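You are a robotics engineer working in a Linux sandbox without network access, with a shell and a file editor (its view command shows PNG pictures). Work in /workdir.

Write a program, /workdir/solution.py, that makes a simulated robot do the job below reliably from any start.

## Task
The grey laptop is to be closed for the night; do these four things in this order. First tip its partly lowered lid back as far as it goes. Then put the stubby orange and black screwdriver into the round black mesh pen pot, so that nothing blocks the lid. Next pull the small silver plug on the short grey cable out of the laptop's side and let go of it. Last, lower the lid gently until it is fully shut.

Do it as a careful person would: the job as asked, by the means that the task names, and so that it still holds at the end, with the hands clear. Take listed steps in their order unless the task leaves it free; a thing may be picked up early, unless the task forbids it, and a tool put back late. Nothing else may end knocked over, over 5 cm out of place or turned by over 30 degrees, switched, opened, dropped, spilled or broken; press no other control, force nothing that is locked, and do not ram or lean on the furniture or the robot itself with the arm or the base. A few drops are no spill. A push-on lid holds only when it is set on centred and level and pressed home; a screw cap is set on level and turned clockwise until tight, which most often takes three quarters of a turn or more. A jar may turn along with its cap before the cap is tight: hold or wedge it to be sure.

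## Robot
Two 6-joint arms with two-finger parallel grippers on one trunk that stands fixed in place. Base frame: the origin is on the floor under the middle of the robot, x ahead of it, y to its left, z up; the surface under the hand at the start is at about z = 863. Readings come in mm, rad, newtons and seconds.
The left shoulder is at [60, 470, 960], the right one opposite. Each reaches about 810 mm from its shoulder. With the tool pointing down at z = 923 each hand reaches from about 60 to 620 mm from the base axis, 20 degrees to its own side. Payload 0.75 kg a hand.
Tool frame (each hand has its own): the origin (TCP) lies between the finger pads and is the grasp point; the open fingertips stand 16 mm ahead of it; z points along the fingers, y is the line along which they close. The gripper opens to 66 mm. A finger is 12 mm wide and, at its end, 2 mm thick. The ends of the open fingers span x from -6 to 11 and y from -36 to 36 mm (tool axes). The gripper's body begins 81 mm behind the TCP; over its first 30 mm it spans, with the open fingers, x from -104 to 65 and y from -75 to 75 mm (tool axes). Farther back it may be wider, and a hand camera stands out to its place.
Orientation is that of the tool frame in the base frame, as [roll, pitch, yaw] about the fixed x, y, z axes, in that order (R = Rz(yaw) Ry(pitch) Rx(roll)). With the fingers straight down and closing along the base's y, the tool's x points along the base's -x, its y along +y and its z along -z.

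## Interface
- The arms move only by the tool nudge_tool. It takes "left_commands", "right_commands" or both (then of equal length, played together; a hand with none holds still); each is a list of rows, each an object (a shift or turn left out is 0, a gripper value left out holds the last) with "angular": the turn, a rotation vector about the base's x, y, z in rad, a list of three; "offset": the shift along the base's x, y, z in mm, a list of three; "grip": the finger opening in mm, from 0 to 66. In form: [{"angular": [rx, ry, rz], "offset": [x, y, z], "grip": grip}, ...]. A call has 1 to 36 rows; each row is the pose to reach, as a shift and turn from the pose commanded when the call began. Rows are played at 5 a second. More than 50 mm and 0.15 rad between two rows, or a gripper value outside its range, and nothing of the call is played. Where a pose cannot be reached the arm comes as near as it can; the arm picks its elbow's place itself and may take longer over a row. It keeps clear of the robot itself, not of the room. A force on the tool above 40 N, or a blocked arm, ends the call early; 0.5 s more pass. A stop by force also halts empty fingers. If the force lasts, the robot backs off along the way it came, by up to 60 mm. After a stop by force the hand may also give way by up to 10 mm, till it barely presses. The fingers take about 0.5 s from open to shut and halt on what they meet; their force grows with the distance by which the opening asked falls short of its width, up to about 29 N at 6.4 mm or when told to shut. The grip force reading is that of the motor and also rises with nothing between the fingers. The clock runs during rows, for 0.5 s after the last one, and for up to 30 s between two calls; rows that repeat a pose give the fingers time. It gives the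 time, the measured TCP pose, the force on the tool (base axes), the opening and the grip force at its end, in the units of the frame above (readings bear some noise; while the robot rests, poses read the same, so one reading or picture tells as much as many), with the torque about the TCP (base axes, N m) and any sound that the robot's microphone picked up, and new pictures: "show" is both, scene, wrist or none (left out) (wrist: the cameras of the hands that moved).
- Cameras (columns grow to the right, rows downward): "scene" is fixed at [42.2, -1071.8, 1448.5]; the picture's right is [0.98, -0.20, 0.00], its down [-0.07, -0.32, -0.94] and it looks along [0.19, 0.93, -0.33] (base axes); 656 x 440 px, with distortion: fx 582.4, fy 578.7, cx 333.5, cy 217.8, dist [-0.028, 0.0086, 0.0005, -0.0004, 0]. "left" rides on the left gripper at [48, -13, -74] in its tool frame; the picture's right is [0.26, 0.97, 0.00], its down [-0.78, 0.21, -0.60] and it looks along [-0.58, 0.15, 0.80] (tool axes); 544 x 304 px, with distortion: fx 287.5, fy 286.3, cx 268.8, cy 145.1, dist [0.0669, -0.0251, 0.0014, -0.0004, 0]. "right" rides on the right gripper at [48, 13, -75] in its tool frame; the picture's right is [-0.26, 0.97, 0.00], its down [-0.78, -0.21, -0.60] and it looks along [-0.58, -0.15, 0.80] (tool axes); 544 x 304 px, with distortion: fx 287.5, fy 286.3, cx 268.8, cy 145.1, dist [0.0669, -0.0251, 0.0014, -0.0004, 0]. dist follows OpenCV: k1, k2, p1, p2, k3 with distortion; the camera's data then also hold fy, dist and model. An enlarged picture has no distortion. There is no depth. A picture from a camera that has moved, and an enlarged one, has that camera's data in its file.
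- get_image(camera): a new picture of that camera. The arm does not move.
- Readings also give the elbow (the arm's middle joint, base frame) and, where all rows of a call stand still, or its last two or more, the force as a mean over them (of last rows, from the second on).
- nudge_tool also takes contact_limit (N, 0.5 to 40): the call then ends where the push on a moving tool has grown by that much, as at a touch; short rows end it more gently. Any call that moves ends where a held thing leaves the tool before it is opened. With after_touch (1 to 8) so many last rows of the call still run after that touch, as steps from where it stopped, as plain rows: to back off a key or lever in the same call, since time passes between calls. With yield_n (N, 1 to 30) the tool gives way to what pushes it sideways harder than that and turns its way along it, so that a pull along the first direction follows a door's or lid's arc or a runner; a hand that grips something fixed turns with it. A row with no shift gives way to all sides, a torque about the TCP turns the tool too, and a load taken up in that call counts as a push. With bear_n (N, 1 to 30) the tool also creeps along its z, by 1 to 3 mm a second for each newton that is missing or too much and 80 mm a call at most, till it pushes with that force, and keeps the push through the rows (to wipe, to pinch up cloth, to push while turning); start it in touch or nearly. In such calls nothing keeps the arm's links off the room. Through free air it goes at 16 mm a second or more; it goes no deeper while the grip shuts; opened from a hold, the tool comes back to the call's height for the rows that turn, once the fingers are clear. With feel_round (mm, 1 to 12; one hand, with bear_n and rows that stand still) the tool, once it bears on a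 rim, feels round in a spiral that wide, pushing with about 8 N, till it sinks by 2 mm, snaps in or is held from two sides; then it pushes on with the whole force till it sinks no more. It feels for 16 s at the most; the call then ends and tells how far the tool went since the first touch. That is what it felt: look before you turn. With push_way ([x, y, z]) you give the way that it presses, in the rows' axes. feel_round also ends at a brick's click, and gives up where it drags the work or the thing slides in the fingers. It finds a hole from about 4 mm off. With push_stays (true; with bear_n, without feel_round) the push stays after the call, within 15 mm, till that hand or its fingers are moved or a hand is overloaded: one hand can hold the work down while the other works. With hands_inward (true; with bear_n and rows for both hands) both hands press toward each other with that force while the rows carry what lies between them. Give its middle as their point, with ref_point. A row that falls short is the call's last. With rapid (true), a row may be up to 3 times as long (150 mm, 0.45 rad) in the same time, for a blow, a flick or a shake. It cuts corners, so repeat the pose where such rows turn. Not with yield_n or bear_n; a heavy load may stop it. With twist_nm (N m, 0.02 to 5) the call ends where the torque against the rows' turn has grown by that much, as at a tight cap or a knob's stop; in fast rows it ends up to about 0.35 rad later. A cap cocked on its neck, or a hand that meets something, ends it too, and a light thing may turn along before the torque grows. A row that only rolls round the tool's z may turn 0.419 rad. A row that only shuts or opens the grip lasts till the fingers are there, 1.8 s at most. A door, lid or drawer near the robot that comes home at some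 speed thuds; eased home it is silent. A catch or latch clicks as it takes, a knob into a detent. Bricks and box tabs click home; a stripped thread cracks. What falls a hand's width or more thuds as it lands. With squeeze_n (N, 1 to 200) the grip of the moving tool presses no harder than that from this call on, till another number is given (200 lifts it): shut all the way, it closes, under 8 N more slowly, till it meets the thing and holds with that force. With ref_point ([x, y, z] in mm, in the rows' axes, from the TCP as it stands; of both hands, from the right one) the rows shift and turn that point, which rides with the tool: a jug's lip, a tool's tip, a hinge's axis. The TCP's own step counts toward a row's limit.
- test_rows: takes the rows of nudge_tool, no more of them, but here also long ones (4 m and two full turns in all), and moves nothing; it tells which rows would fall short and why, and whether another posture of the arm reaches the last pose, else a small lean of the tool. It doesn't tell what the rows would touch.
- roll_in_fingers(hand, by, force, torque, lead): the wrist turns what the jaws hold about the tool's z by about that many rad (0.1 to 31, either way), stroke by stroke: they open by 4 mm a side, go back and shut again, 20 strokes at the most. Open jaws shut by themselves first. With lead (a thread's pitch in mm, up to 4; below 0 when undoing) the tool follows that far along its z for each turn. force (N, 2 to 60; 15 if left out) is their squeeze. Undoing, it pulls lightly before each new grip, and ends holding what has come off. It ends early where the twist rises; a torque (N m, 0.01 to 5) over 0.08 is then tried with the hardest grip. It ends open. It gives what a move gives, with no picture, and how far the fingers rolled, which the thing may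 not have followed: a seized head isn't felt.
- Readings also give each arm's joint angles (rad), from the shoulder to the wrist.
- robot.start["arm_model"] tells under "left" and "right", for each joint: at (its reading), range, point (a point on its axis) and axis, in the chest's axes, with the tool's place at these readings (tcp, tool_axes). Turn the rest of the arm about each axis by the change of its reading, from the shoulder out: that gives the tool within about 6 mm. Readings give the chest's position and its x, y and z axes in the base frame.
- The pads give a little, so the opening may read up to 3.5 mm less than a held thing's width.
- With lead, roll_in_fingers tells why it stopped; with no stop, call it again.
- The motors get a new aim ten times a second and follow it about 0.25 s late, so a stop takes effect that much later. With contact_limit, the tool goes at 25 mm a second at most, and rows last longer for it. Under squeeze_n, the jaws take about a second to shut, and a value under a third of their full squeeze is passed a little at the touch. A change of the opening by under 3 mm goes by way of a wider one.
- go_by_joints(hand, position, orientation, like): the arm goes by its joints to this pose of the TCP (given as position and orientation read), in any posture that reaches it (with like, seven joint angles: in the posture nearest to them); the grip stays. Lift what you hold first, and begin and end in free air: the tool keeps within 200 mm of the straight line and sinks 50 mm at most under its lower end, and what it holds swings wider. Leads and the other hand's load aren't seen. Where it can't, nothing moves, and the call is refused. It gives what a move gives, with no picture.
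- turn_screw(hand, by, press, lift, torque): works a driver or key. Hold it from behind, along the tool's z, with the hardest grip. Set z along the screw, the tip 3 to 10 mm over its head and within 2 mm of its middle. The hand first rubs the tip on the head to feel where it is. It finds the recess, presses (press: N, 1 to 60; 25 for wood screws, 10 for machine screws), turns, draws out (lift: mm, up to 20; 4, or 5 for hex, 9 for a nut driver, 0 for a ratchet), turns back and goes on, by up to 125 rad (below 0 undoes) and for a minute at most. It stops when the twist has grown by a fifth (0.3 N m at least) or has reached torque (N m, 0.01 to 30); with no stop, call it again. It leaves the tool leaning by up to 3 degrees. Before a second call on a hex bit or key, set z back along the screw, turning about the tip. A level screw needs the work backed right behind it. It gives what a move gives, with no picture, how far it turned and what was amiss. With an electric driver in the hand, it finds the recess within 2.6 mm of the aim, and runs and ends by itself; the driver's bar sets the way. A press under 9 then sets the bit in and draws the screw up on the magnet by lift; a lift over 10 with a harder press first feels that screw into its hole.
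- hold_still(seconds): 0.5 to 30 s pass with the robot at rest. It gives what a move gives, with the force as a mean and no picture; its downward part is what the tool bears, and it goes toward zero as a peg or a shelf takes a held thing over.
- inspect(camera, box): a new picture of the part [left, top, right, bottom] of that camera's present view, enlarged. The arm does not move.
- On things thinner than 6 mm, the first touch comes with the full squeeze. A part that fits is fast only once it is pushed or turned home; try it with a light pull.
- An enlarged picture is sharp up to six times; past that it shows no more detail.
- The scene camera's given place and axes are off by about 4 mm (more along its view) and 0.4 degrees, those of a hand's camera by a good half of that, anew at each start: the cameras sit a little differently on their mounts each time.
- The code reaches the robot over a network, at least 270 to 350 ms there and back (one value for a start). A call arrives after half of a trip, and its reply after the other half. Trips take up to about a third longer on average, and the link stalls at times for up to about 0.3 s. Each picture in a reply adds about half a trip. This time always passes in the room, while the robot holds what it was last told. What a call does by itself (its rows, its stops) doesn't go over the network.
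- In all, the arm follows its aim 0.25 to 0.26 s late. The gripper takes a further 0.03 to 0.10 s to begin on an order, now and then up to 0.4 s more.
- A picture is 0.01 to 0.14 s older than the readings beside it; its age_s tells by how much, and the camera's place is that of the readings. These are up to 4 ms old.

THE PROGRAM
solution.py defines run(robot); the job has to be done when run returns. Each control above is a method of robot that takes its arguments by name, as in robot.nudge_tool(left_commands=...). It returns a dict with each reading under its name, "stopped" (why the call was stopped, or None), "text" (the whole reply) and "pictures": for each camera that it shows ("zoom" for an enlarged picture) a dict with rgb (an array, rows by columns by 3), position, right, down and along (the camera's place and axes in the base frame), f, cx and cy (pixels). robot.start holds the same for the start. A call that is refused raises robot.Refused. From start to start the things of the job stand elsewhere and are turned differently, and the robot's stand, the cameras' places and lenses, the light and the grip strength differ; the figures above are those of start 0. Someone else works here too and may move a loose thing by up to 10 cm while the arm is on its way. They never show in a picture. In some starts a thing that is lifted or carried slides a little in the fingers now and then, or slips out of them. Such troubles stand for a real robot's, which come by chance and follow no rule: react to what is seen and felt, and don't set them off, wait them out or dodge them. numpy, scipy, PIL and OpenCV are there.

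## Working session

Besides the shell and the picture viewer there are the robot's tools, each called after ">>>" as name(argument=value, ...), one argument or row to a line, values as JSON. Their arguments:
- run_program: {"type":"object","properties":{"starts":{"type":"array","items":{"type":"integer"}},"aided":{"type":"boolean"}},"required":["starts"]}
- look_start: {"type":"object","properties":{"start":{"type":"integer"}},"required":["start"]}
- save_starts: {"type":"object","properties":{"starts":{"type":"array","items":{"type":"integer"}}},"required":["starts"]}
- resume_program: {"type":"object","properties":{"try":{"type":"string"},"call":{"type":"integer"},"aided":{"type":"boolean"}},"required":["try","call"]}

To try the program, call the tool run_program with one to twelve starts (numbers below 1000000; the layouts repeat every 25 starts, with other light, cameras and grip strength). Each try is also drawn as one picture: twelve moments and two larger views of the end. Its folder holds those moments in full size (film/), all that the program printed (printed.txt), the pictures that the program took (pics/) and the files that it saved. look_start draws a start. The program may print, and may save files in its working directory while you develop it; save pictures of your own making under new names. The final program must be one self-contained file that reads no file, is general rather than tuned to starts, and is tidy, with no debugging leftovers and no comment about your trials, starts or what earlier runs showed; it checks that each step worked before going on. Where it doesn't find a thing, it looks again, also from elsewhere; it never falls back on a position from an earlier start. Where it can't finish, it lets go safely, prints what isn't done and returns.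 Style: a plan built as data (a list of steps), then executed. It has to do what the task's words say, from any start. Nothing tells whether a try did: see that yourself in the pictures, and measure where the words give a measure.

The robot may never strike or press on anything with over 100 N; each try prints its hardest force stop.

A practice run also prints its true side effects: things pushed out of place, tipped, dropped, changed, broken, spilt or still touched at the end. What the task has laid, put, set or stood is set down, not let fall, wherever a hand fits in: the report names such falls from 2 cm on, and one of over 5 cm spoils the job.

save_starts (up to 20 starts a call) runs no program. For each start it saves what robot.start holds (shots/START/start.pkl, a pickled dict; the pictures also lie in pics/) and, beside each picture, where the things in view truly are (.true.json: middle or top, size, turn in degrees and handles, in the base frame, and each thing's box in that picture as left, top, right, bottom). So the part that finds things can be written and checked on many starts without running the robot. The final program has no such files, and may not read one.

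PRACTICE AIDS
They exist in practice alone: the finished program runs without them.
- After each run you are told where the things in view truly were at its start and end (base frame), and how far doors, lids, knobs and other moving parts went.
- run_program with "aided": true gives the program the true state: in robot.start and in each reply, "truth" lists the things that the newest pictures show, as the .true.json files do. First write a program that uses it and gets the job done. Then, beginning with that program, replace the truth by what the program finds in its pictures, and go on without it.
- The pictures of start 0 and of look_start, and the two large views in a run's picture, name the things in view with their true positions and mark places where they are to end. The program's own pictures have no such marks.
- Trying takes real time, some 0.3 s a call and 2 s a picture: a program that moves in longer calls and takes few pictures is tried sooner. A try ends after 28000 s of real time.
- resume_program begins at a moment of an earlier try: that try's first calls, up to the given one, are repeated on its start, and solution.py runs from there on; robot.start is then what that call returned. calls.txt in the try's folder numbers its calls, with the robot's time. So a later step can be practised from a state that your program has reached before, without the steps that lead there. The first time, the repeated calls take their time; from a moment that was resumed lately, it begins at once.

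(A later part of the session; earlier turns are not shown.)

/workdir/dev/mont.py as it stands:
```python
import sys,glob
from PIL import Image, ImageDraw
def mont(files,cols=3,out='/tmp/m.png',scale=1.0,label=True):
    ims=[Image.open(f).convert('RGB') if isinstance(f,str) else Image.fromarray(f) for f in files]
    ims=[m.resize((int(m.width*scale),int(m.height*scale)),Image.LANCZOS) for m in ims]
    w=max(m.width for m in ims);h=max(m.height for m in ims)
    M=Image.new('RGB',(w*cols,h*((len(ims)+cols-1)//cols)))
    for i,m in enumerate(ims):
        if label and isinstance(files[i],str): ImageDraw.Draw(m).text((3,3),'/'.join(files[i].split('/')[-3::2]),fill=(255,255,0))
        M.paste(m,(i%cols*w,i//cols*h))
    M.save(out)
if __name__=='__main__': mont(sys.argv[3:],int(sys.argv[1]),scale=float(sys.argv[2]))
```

View /tmp/m1.png

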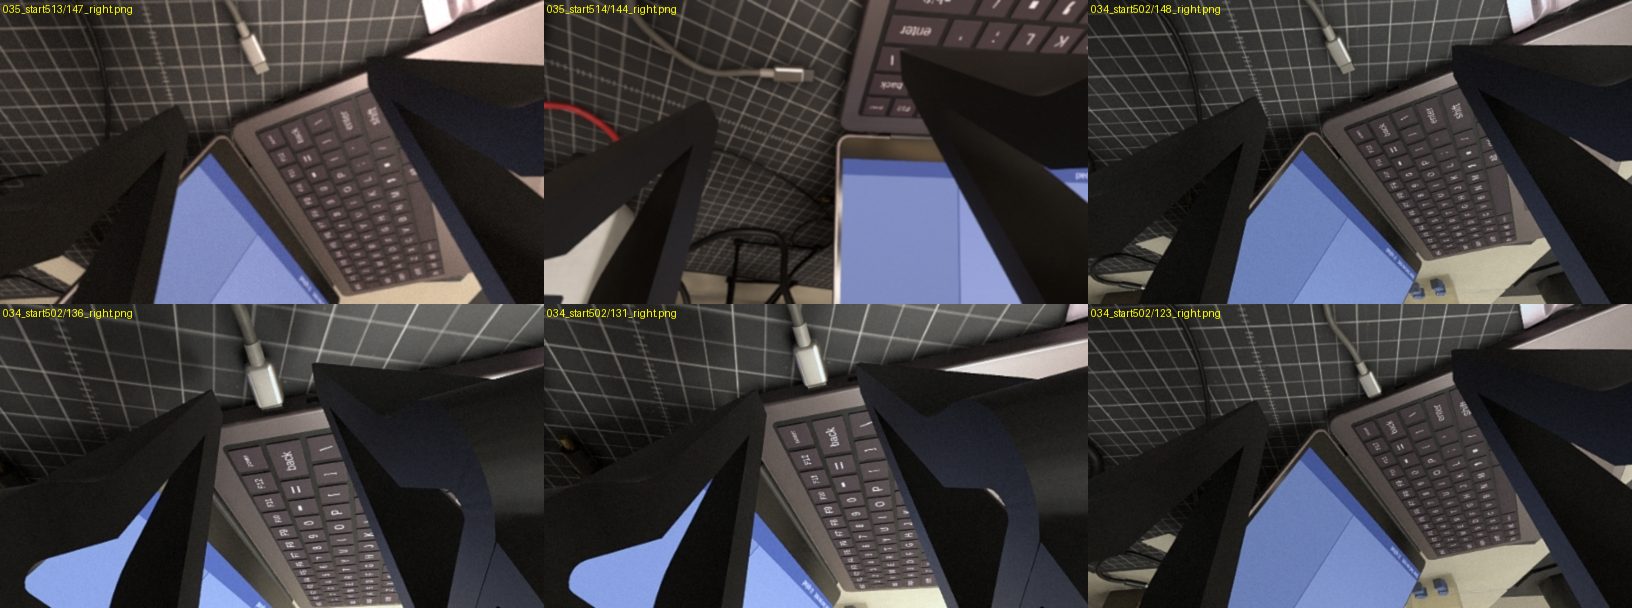

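View /tmp/m2.png

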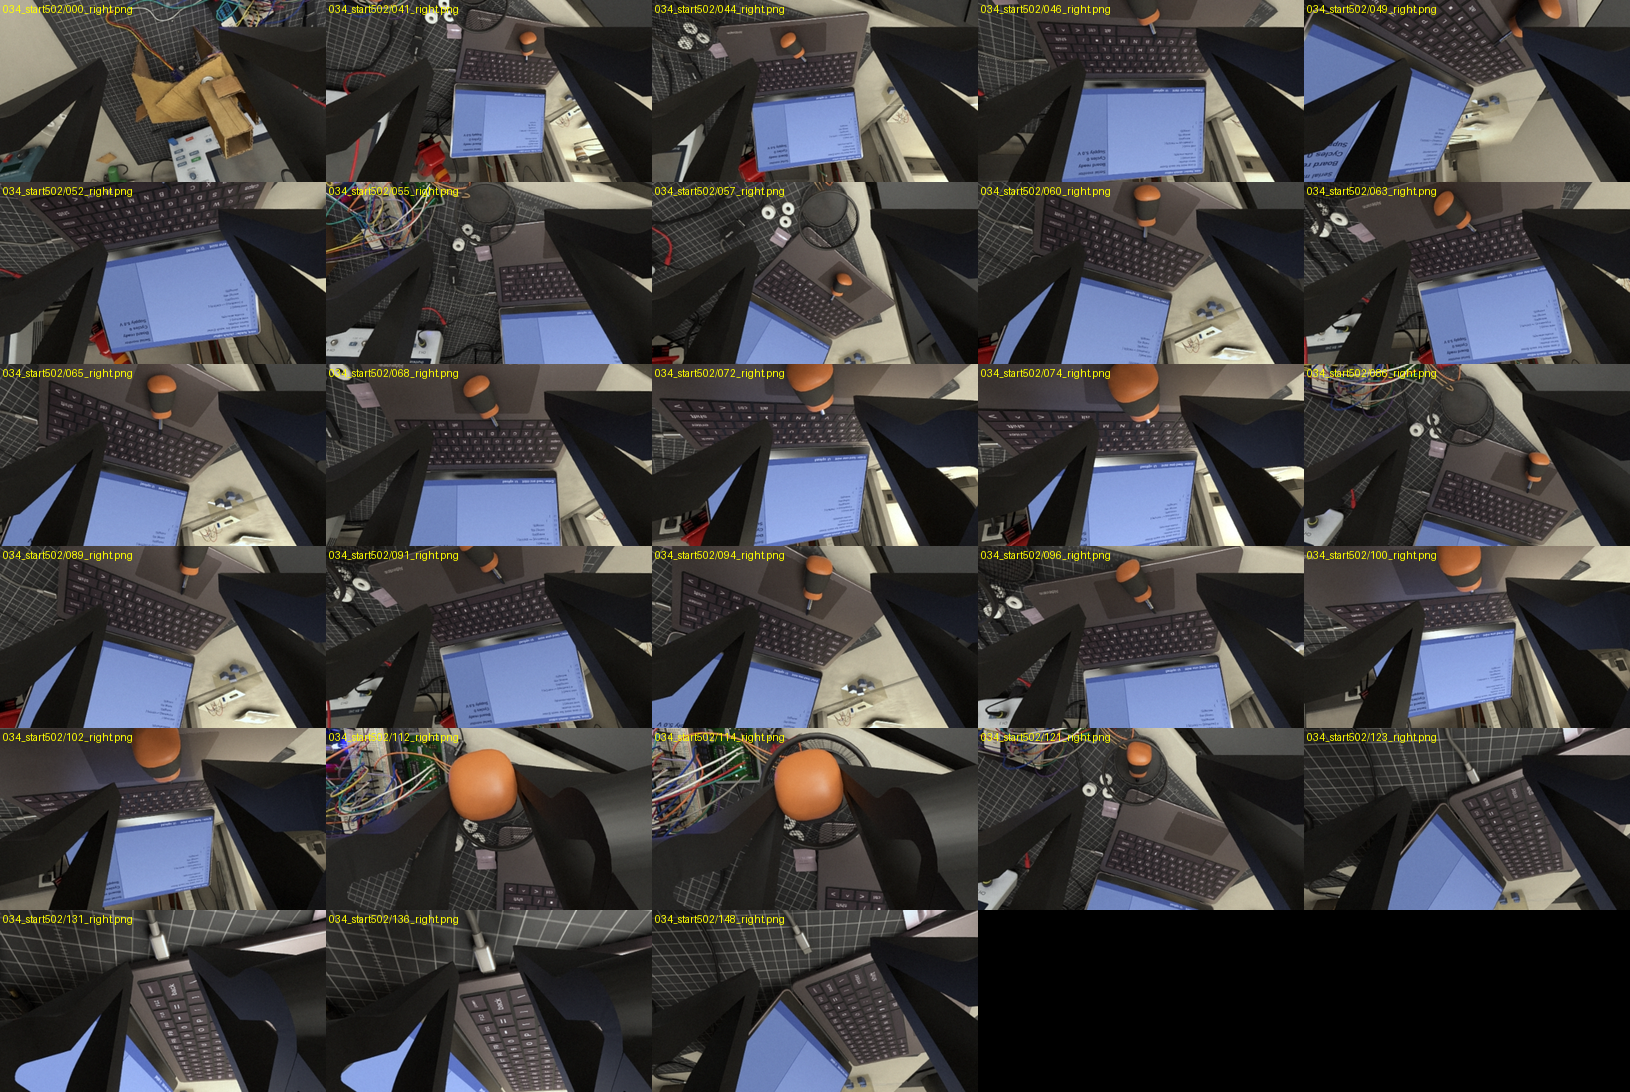

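View /tmp/m3.png

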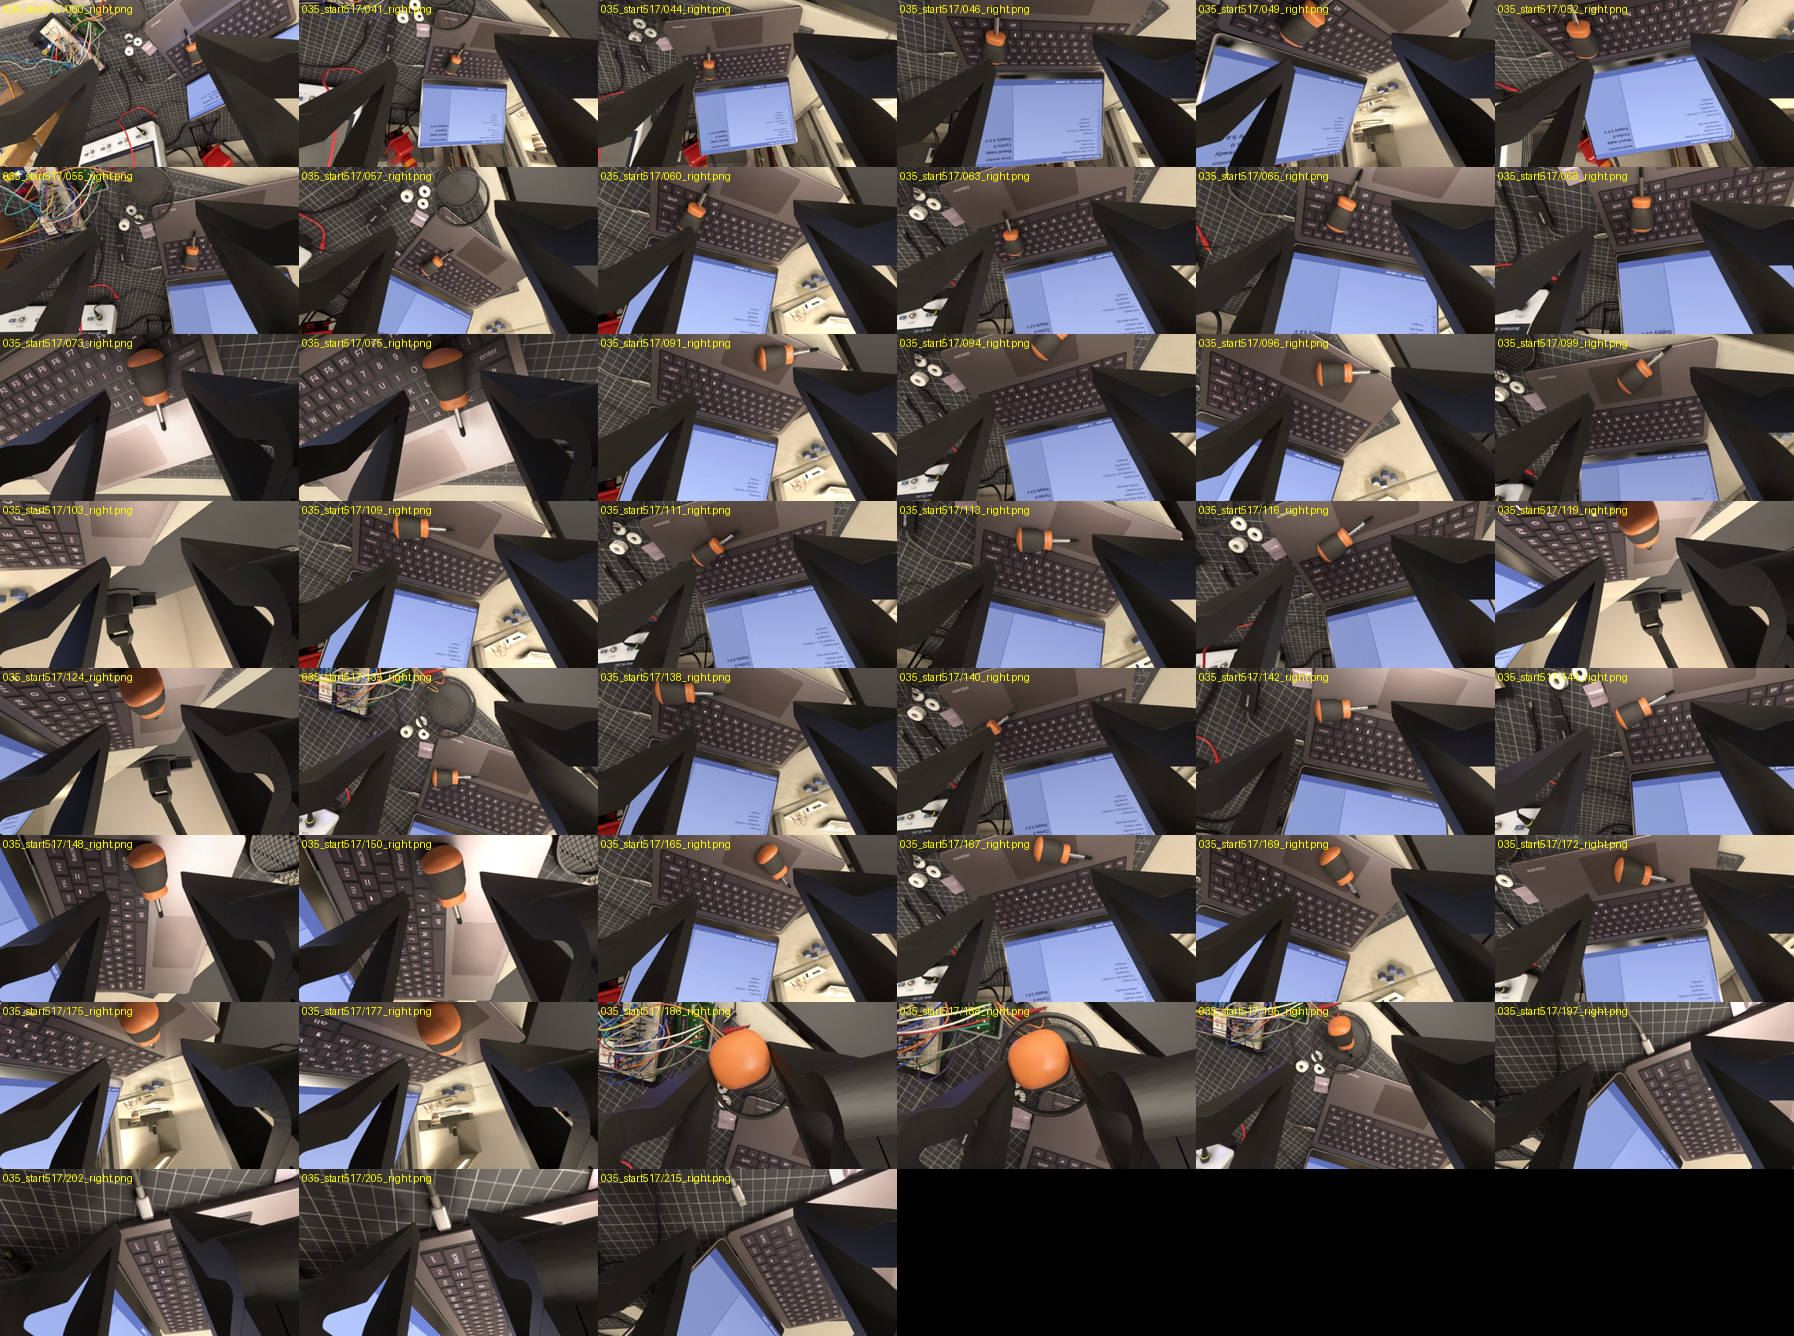

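```bash
cd /workdir; python dev/mont.py 6 0.5 $(ls runs/035_start514/pics/*right.png | tail -28) ; cp /tmp/m.png /tmp/m1.png
python dev/mont.py 3 1 $(ls runs/035_start515/pics/*right.png | tail -7 | head -3) $(ls runs/035_start518/pics/*right.png | sed -n '3p;13p;14p'); cp /tmp/m.png /tmp/m2.png
```

```text
(no output)
```

View /tmp/m1.png

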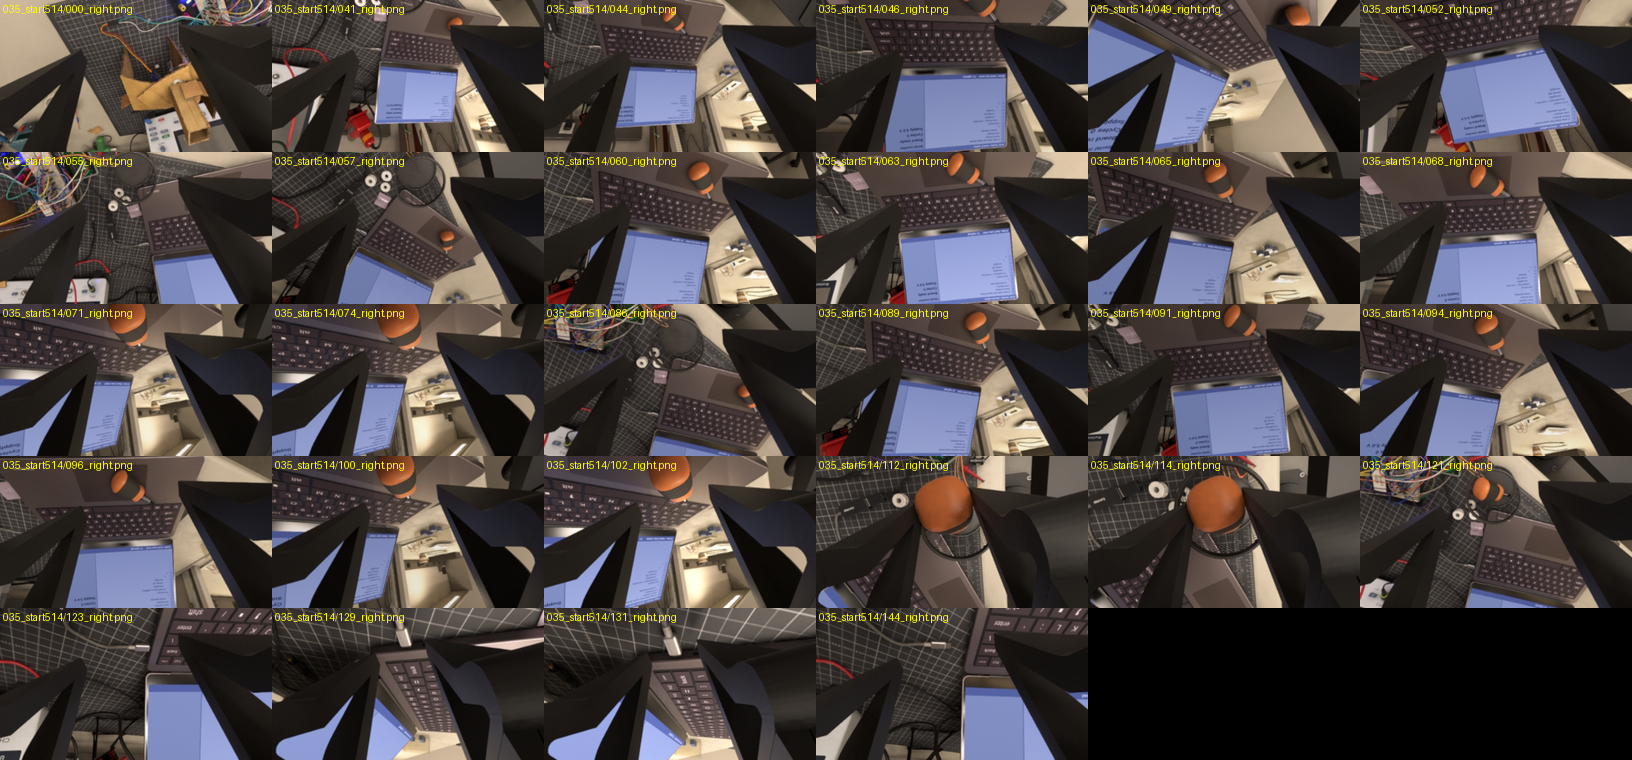

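View /tmp/m2.png

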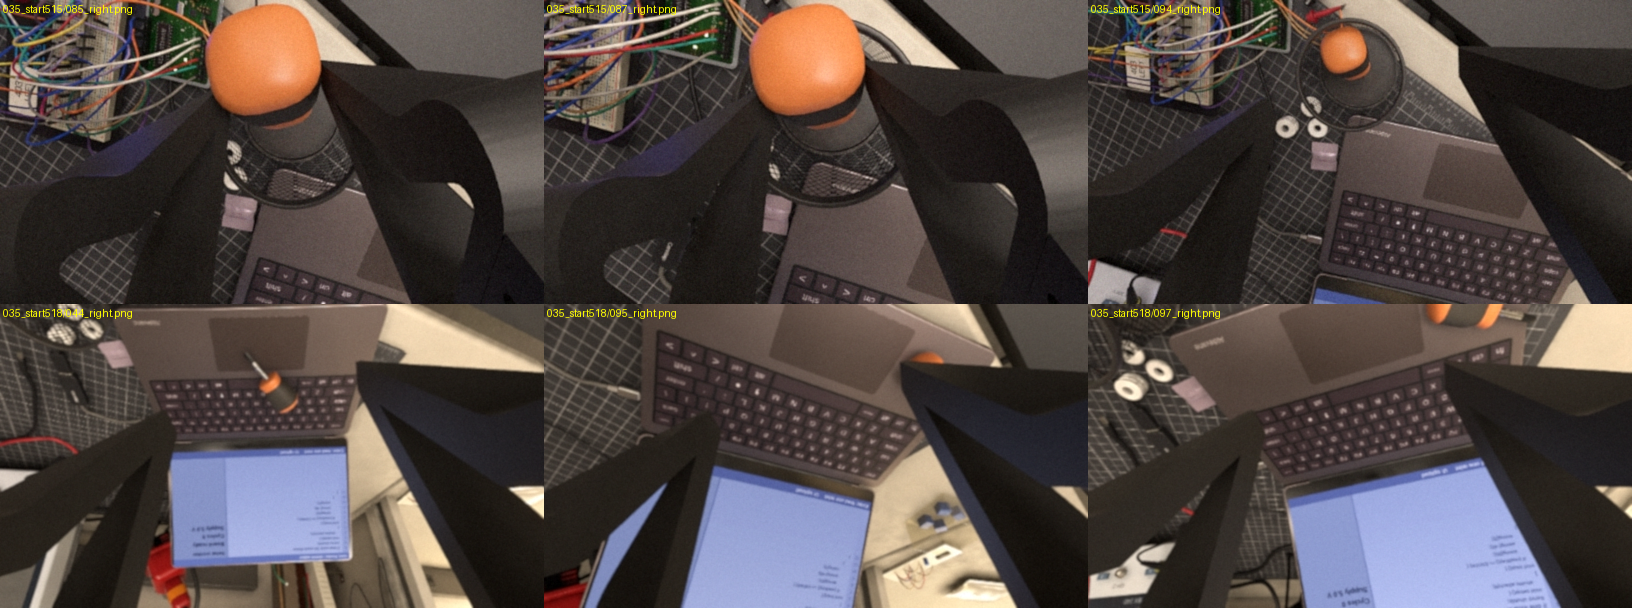

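View /workdir/runs/035_start515/film.png

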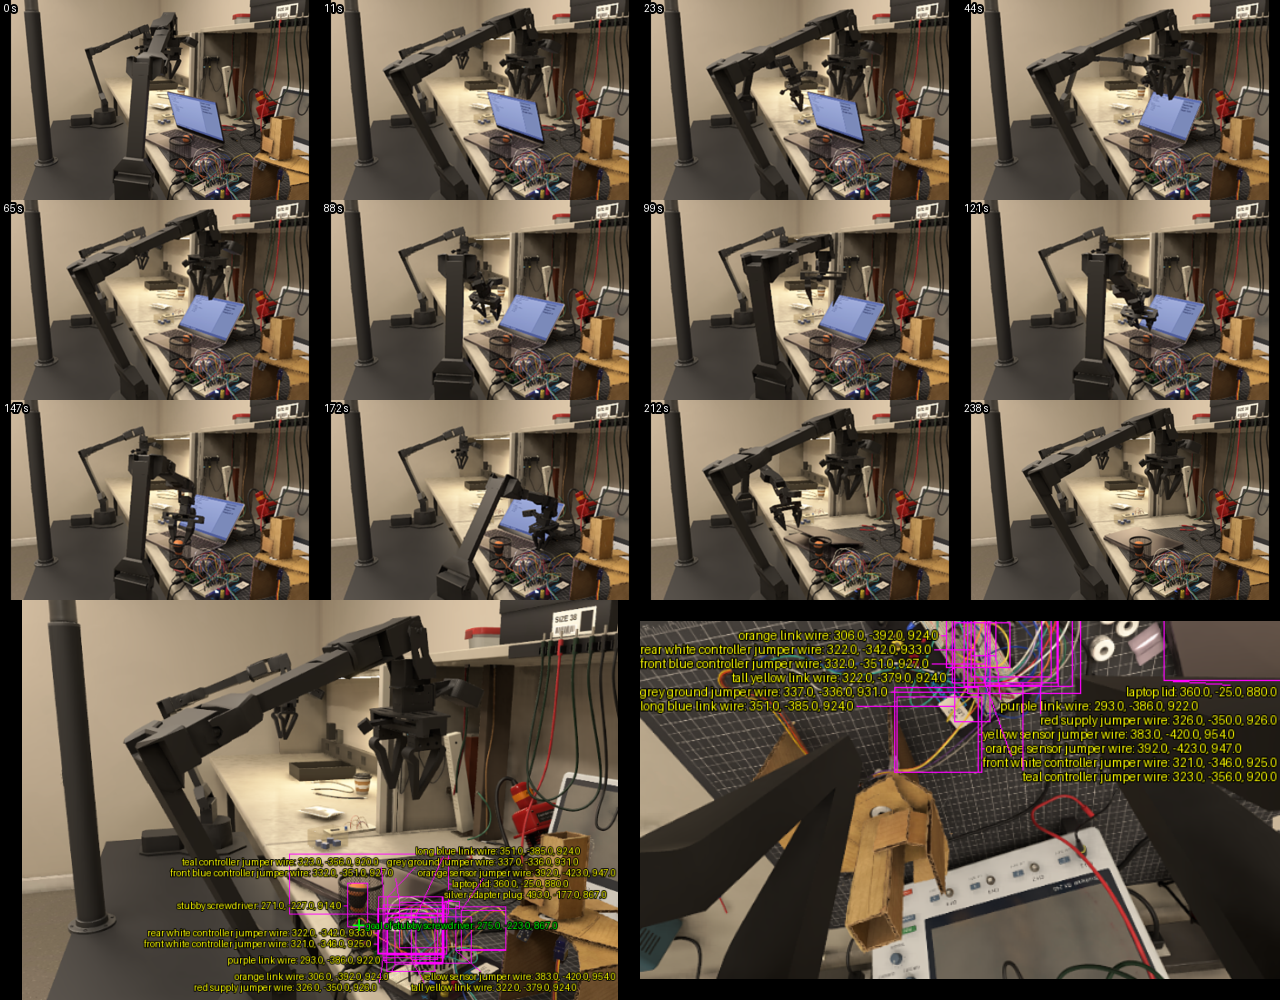

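```bash
cd /workdir; cmp solution.py runs/035_start523/solution.py && echo "same as tried"; grep -nE "open\(|truth|pickle|imwrite|#DEV|print\(|^import|^from" solution.py; grep -niE "trial|earlier run|layout|start [0-9]" solution.py; tail -62 solution.py
```

```text
same as tried
8:import contextlib
9:import itertools
10:from collections import namedtuple
12:import cv2
13:import numpy as np
14:from scipy.ndimage import map_coordinates
15:from scipy.optimize import least_squares
16:from scipy.spatial import cKDTree
17:from scipy.spatial.transform import Rotation
1424:            print(f"Stopped: {trouble}. Not done: {', '.join(left.name for left in PLAN[number:])}.")

def pull_plug(bench, attempt):
    """Pinch the plug's body from above, draw it straight out and leave it on the bench."""
    arm = bench.right
    plug = locate_plug(bench)
    if is_out(plug) or not bench.travel(arm, backed_off(plug_grasp(arm, plug.middle))):
        return
    arm.grip(PLUG_GAP + 10)
    for distance in (30, 14):
        arm.settle(backed_off(plug_grasp(arm, plug.middle), distance), 2)
        plug = find_plug(arm.look()) or plug
    arm.grip(PLUG_GAP)
    grasp = shifted(plug_grasp(arm, plug.middle), -attempt * Z)
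    arm.settle(grasp, 1.5, speed=25)
    if abs(arm.grip(0) - PLUG_WIDTH + 1) < 4:
        arm.move(shifted(arm.pose, -PULL * Y), speed=15)
    let_go(arm, PLUG_GAP)


def plug_is_out(bench):
    return is_out(locate_plug(bench))


# ---------------------------------------------------------------- the plan

Step = namedtuple("Step", "name act is_done attempts")
PLAN = [
    Step("tip the lid back", tip_lid_back, lid_is_back, 3),
    Step("put the screwdriver into the pen pot", stow_screwdriver, screwdriver_is_stowed, 5),
    Step("pull the plug", pull_plug, plug_is_out, 4),
    Step("shut the lid", shut_lid, lid_is_shut, 3),
]


def carry_out(bench, step):
    """Do a step until its check holds; after trouble, look at everything afresh once."""
    troubled = False
    for attempt in range(step.attempts):
        try:
            if bench.frame is None:
                bench.locate_laptop()
            step.act(bench, attempt)
            if step.is_done(bench):
                return
        except Trouble:
            if troubled:
                raise
            troubled = True
            bench.stand_back()
            bench.frame = bench.pot = None
    raise Trouble("the check kept failing")


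def run(robot):
    bench = Bench(robot)
    for number, step in enumerate(PLAN):
        try:
            carry_out(bench, step)
        except (Trouble, robot.Refused) as trouble:
            print(f"Stopped: {trouble}. Not done: {', '.join(left.name for left in PLAN[number:])}.")
            break
    bench.stand_back()
```

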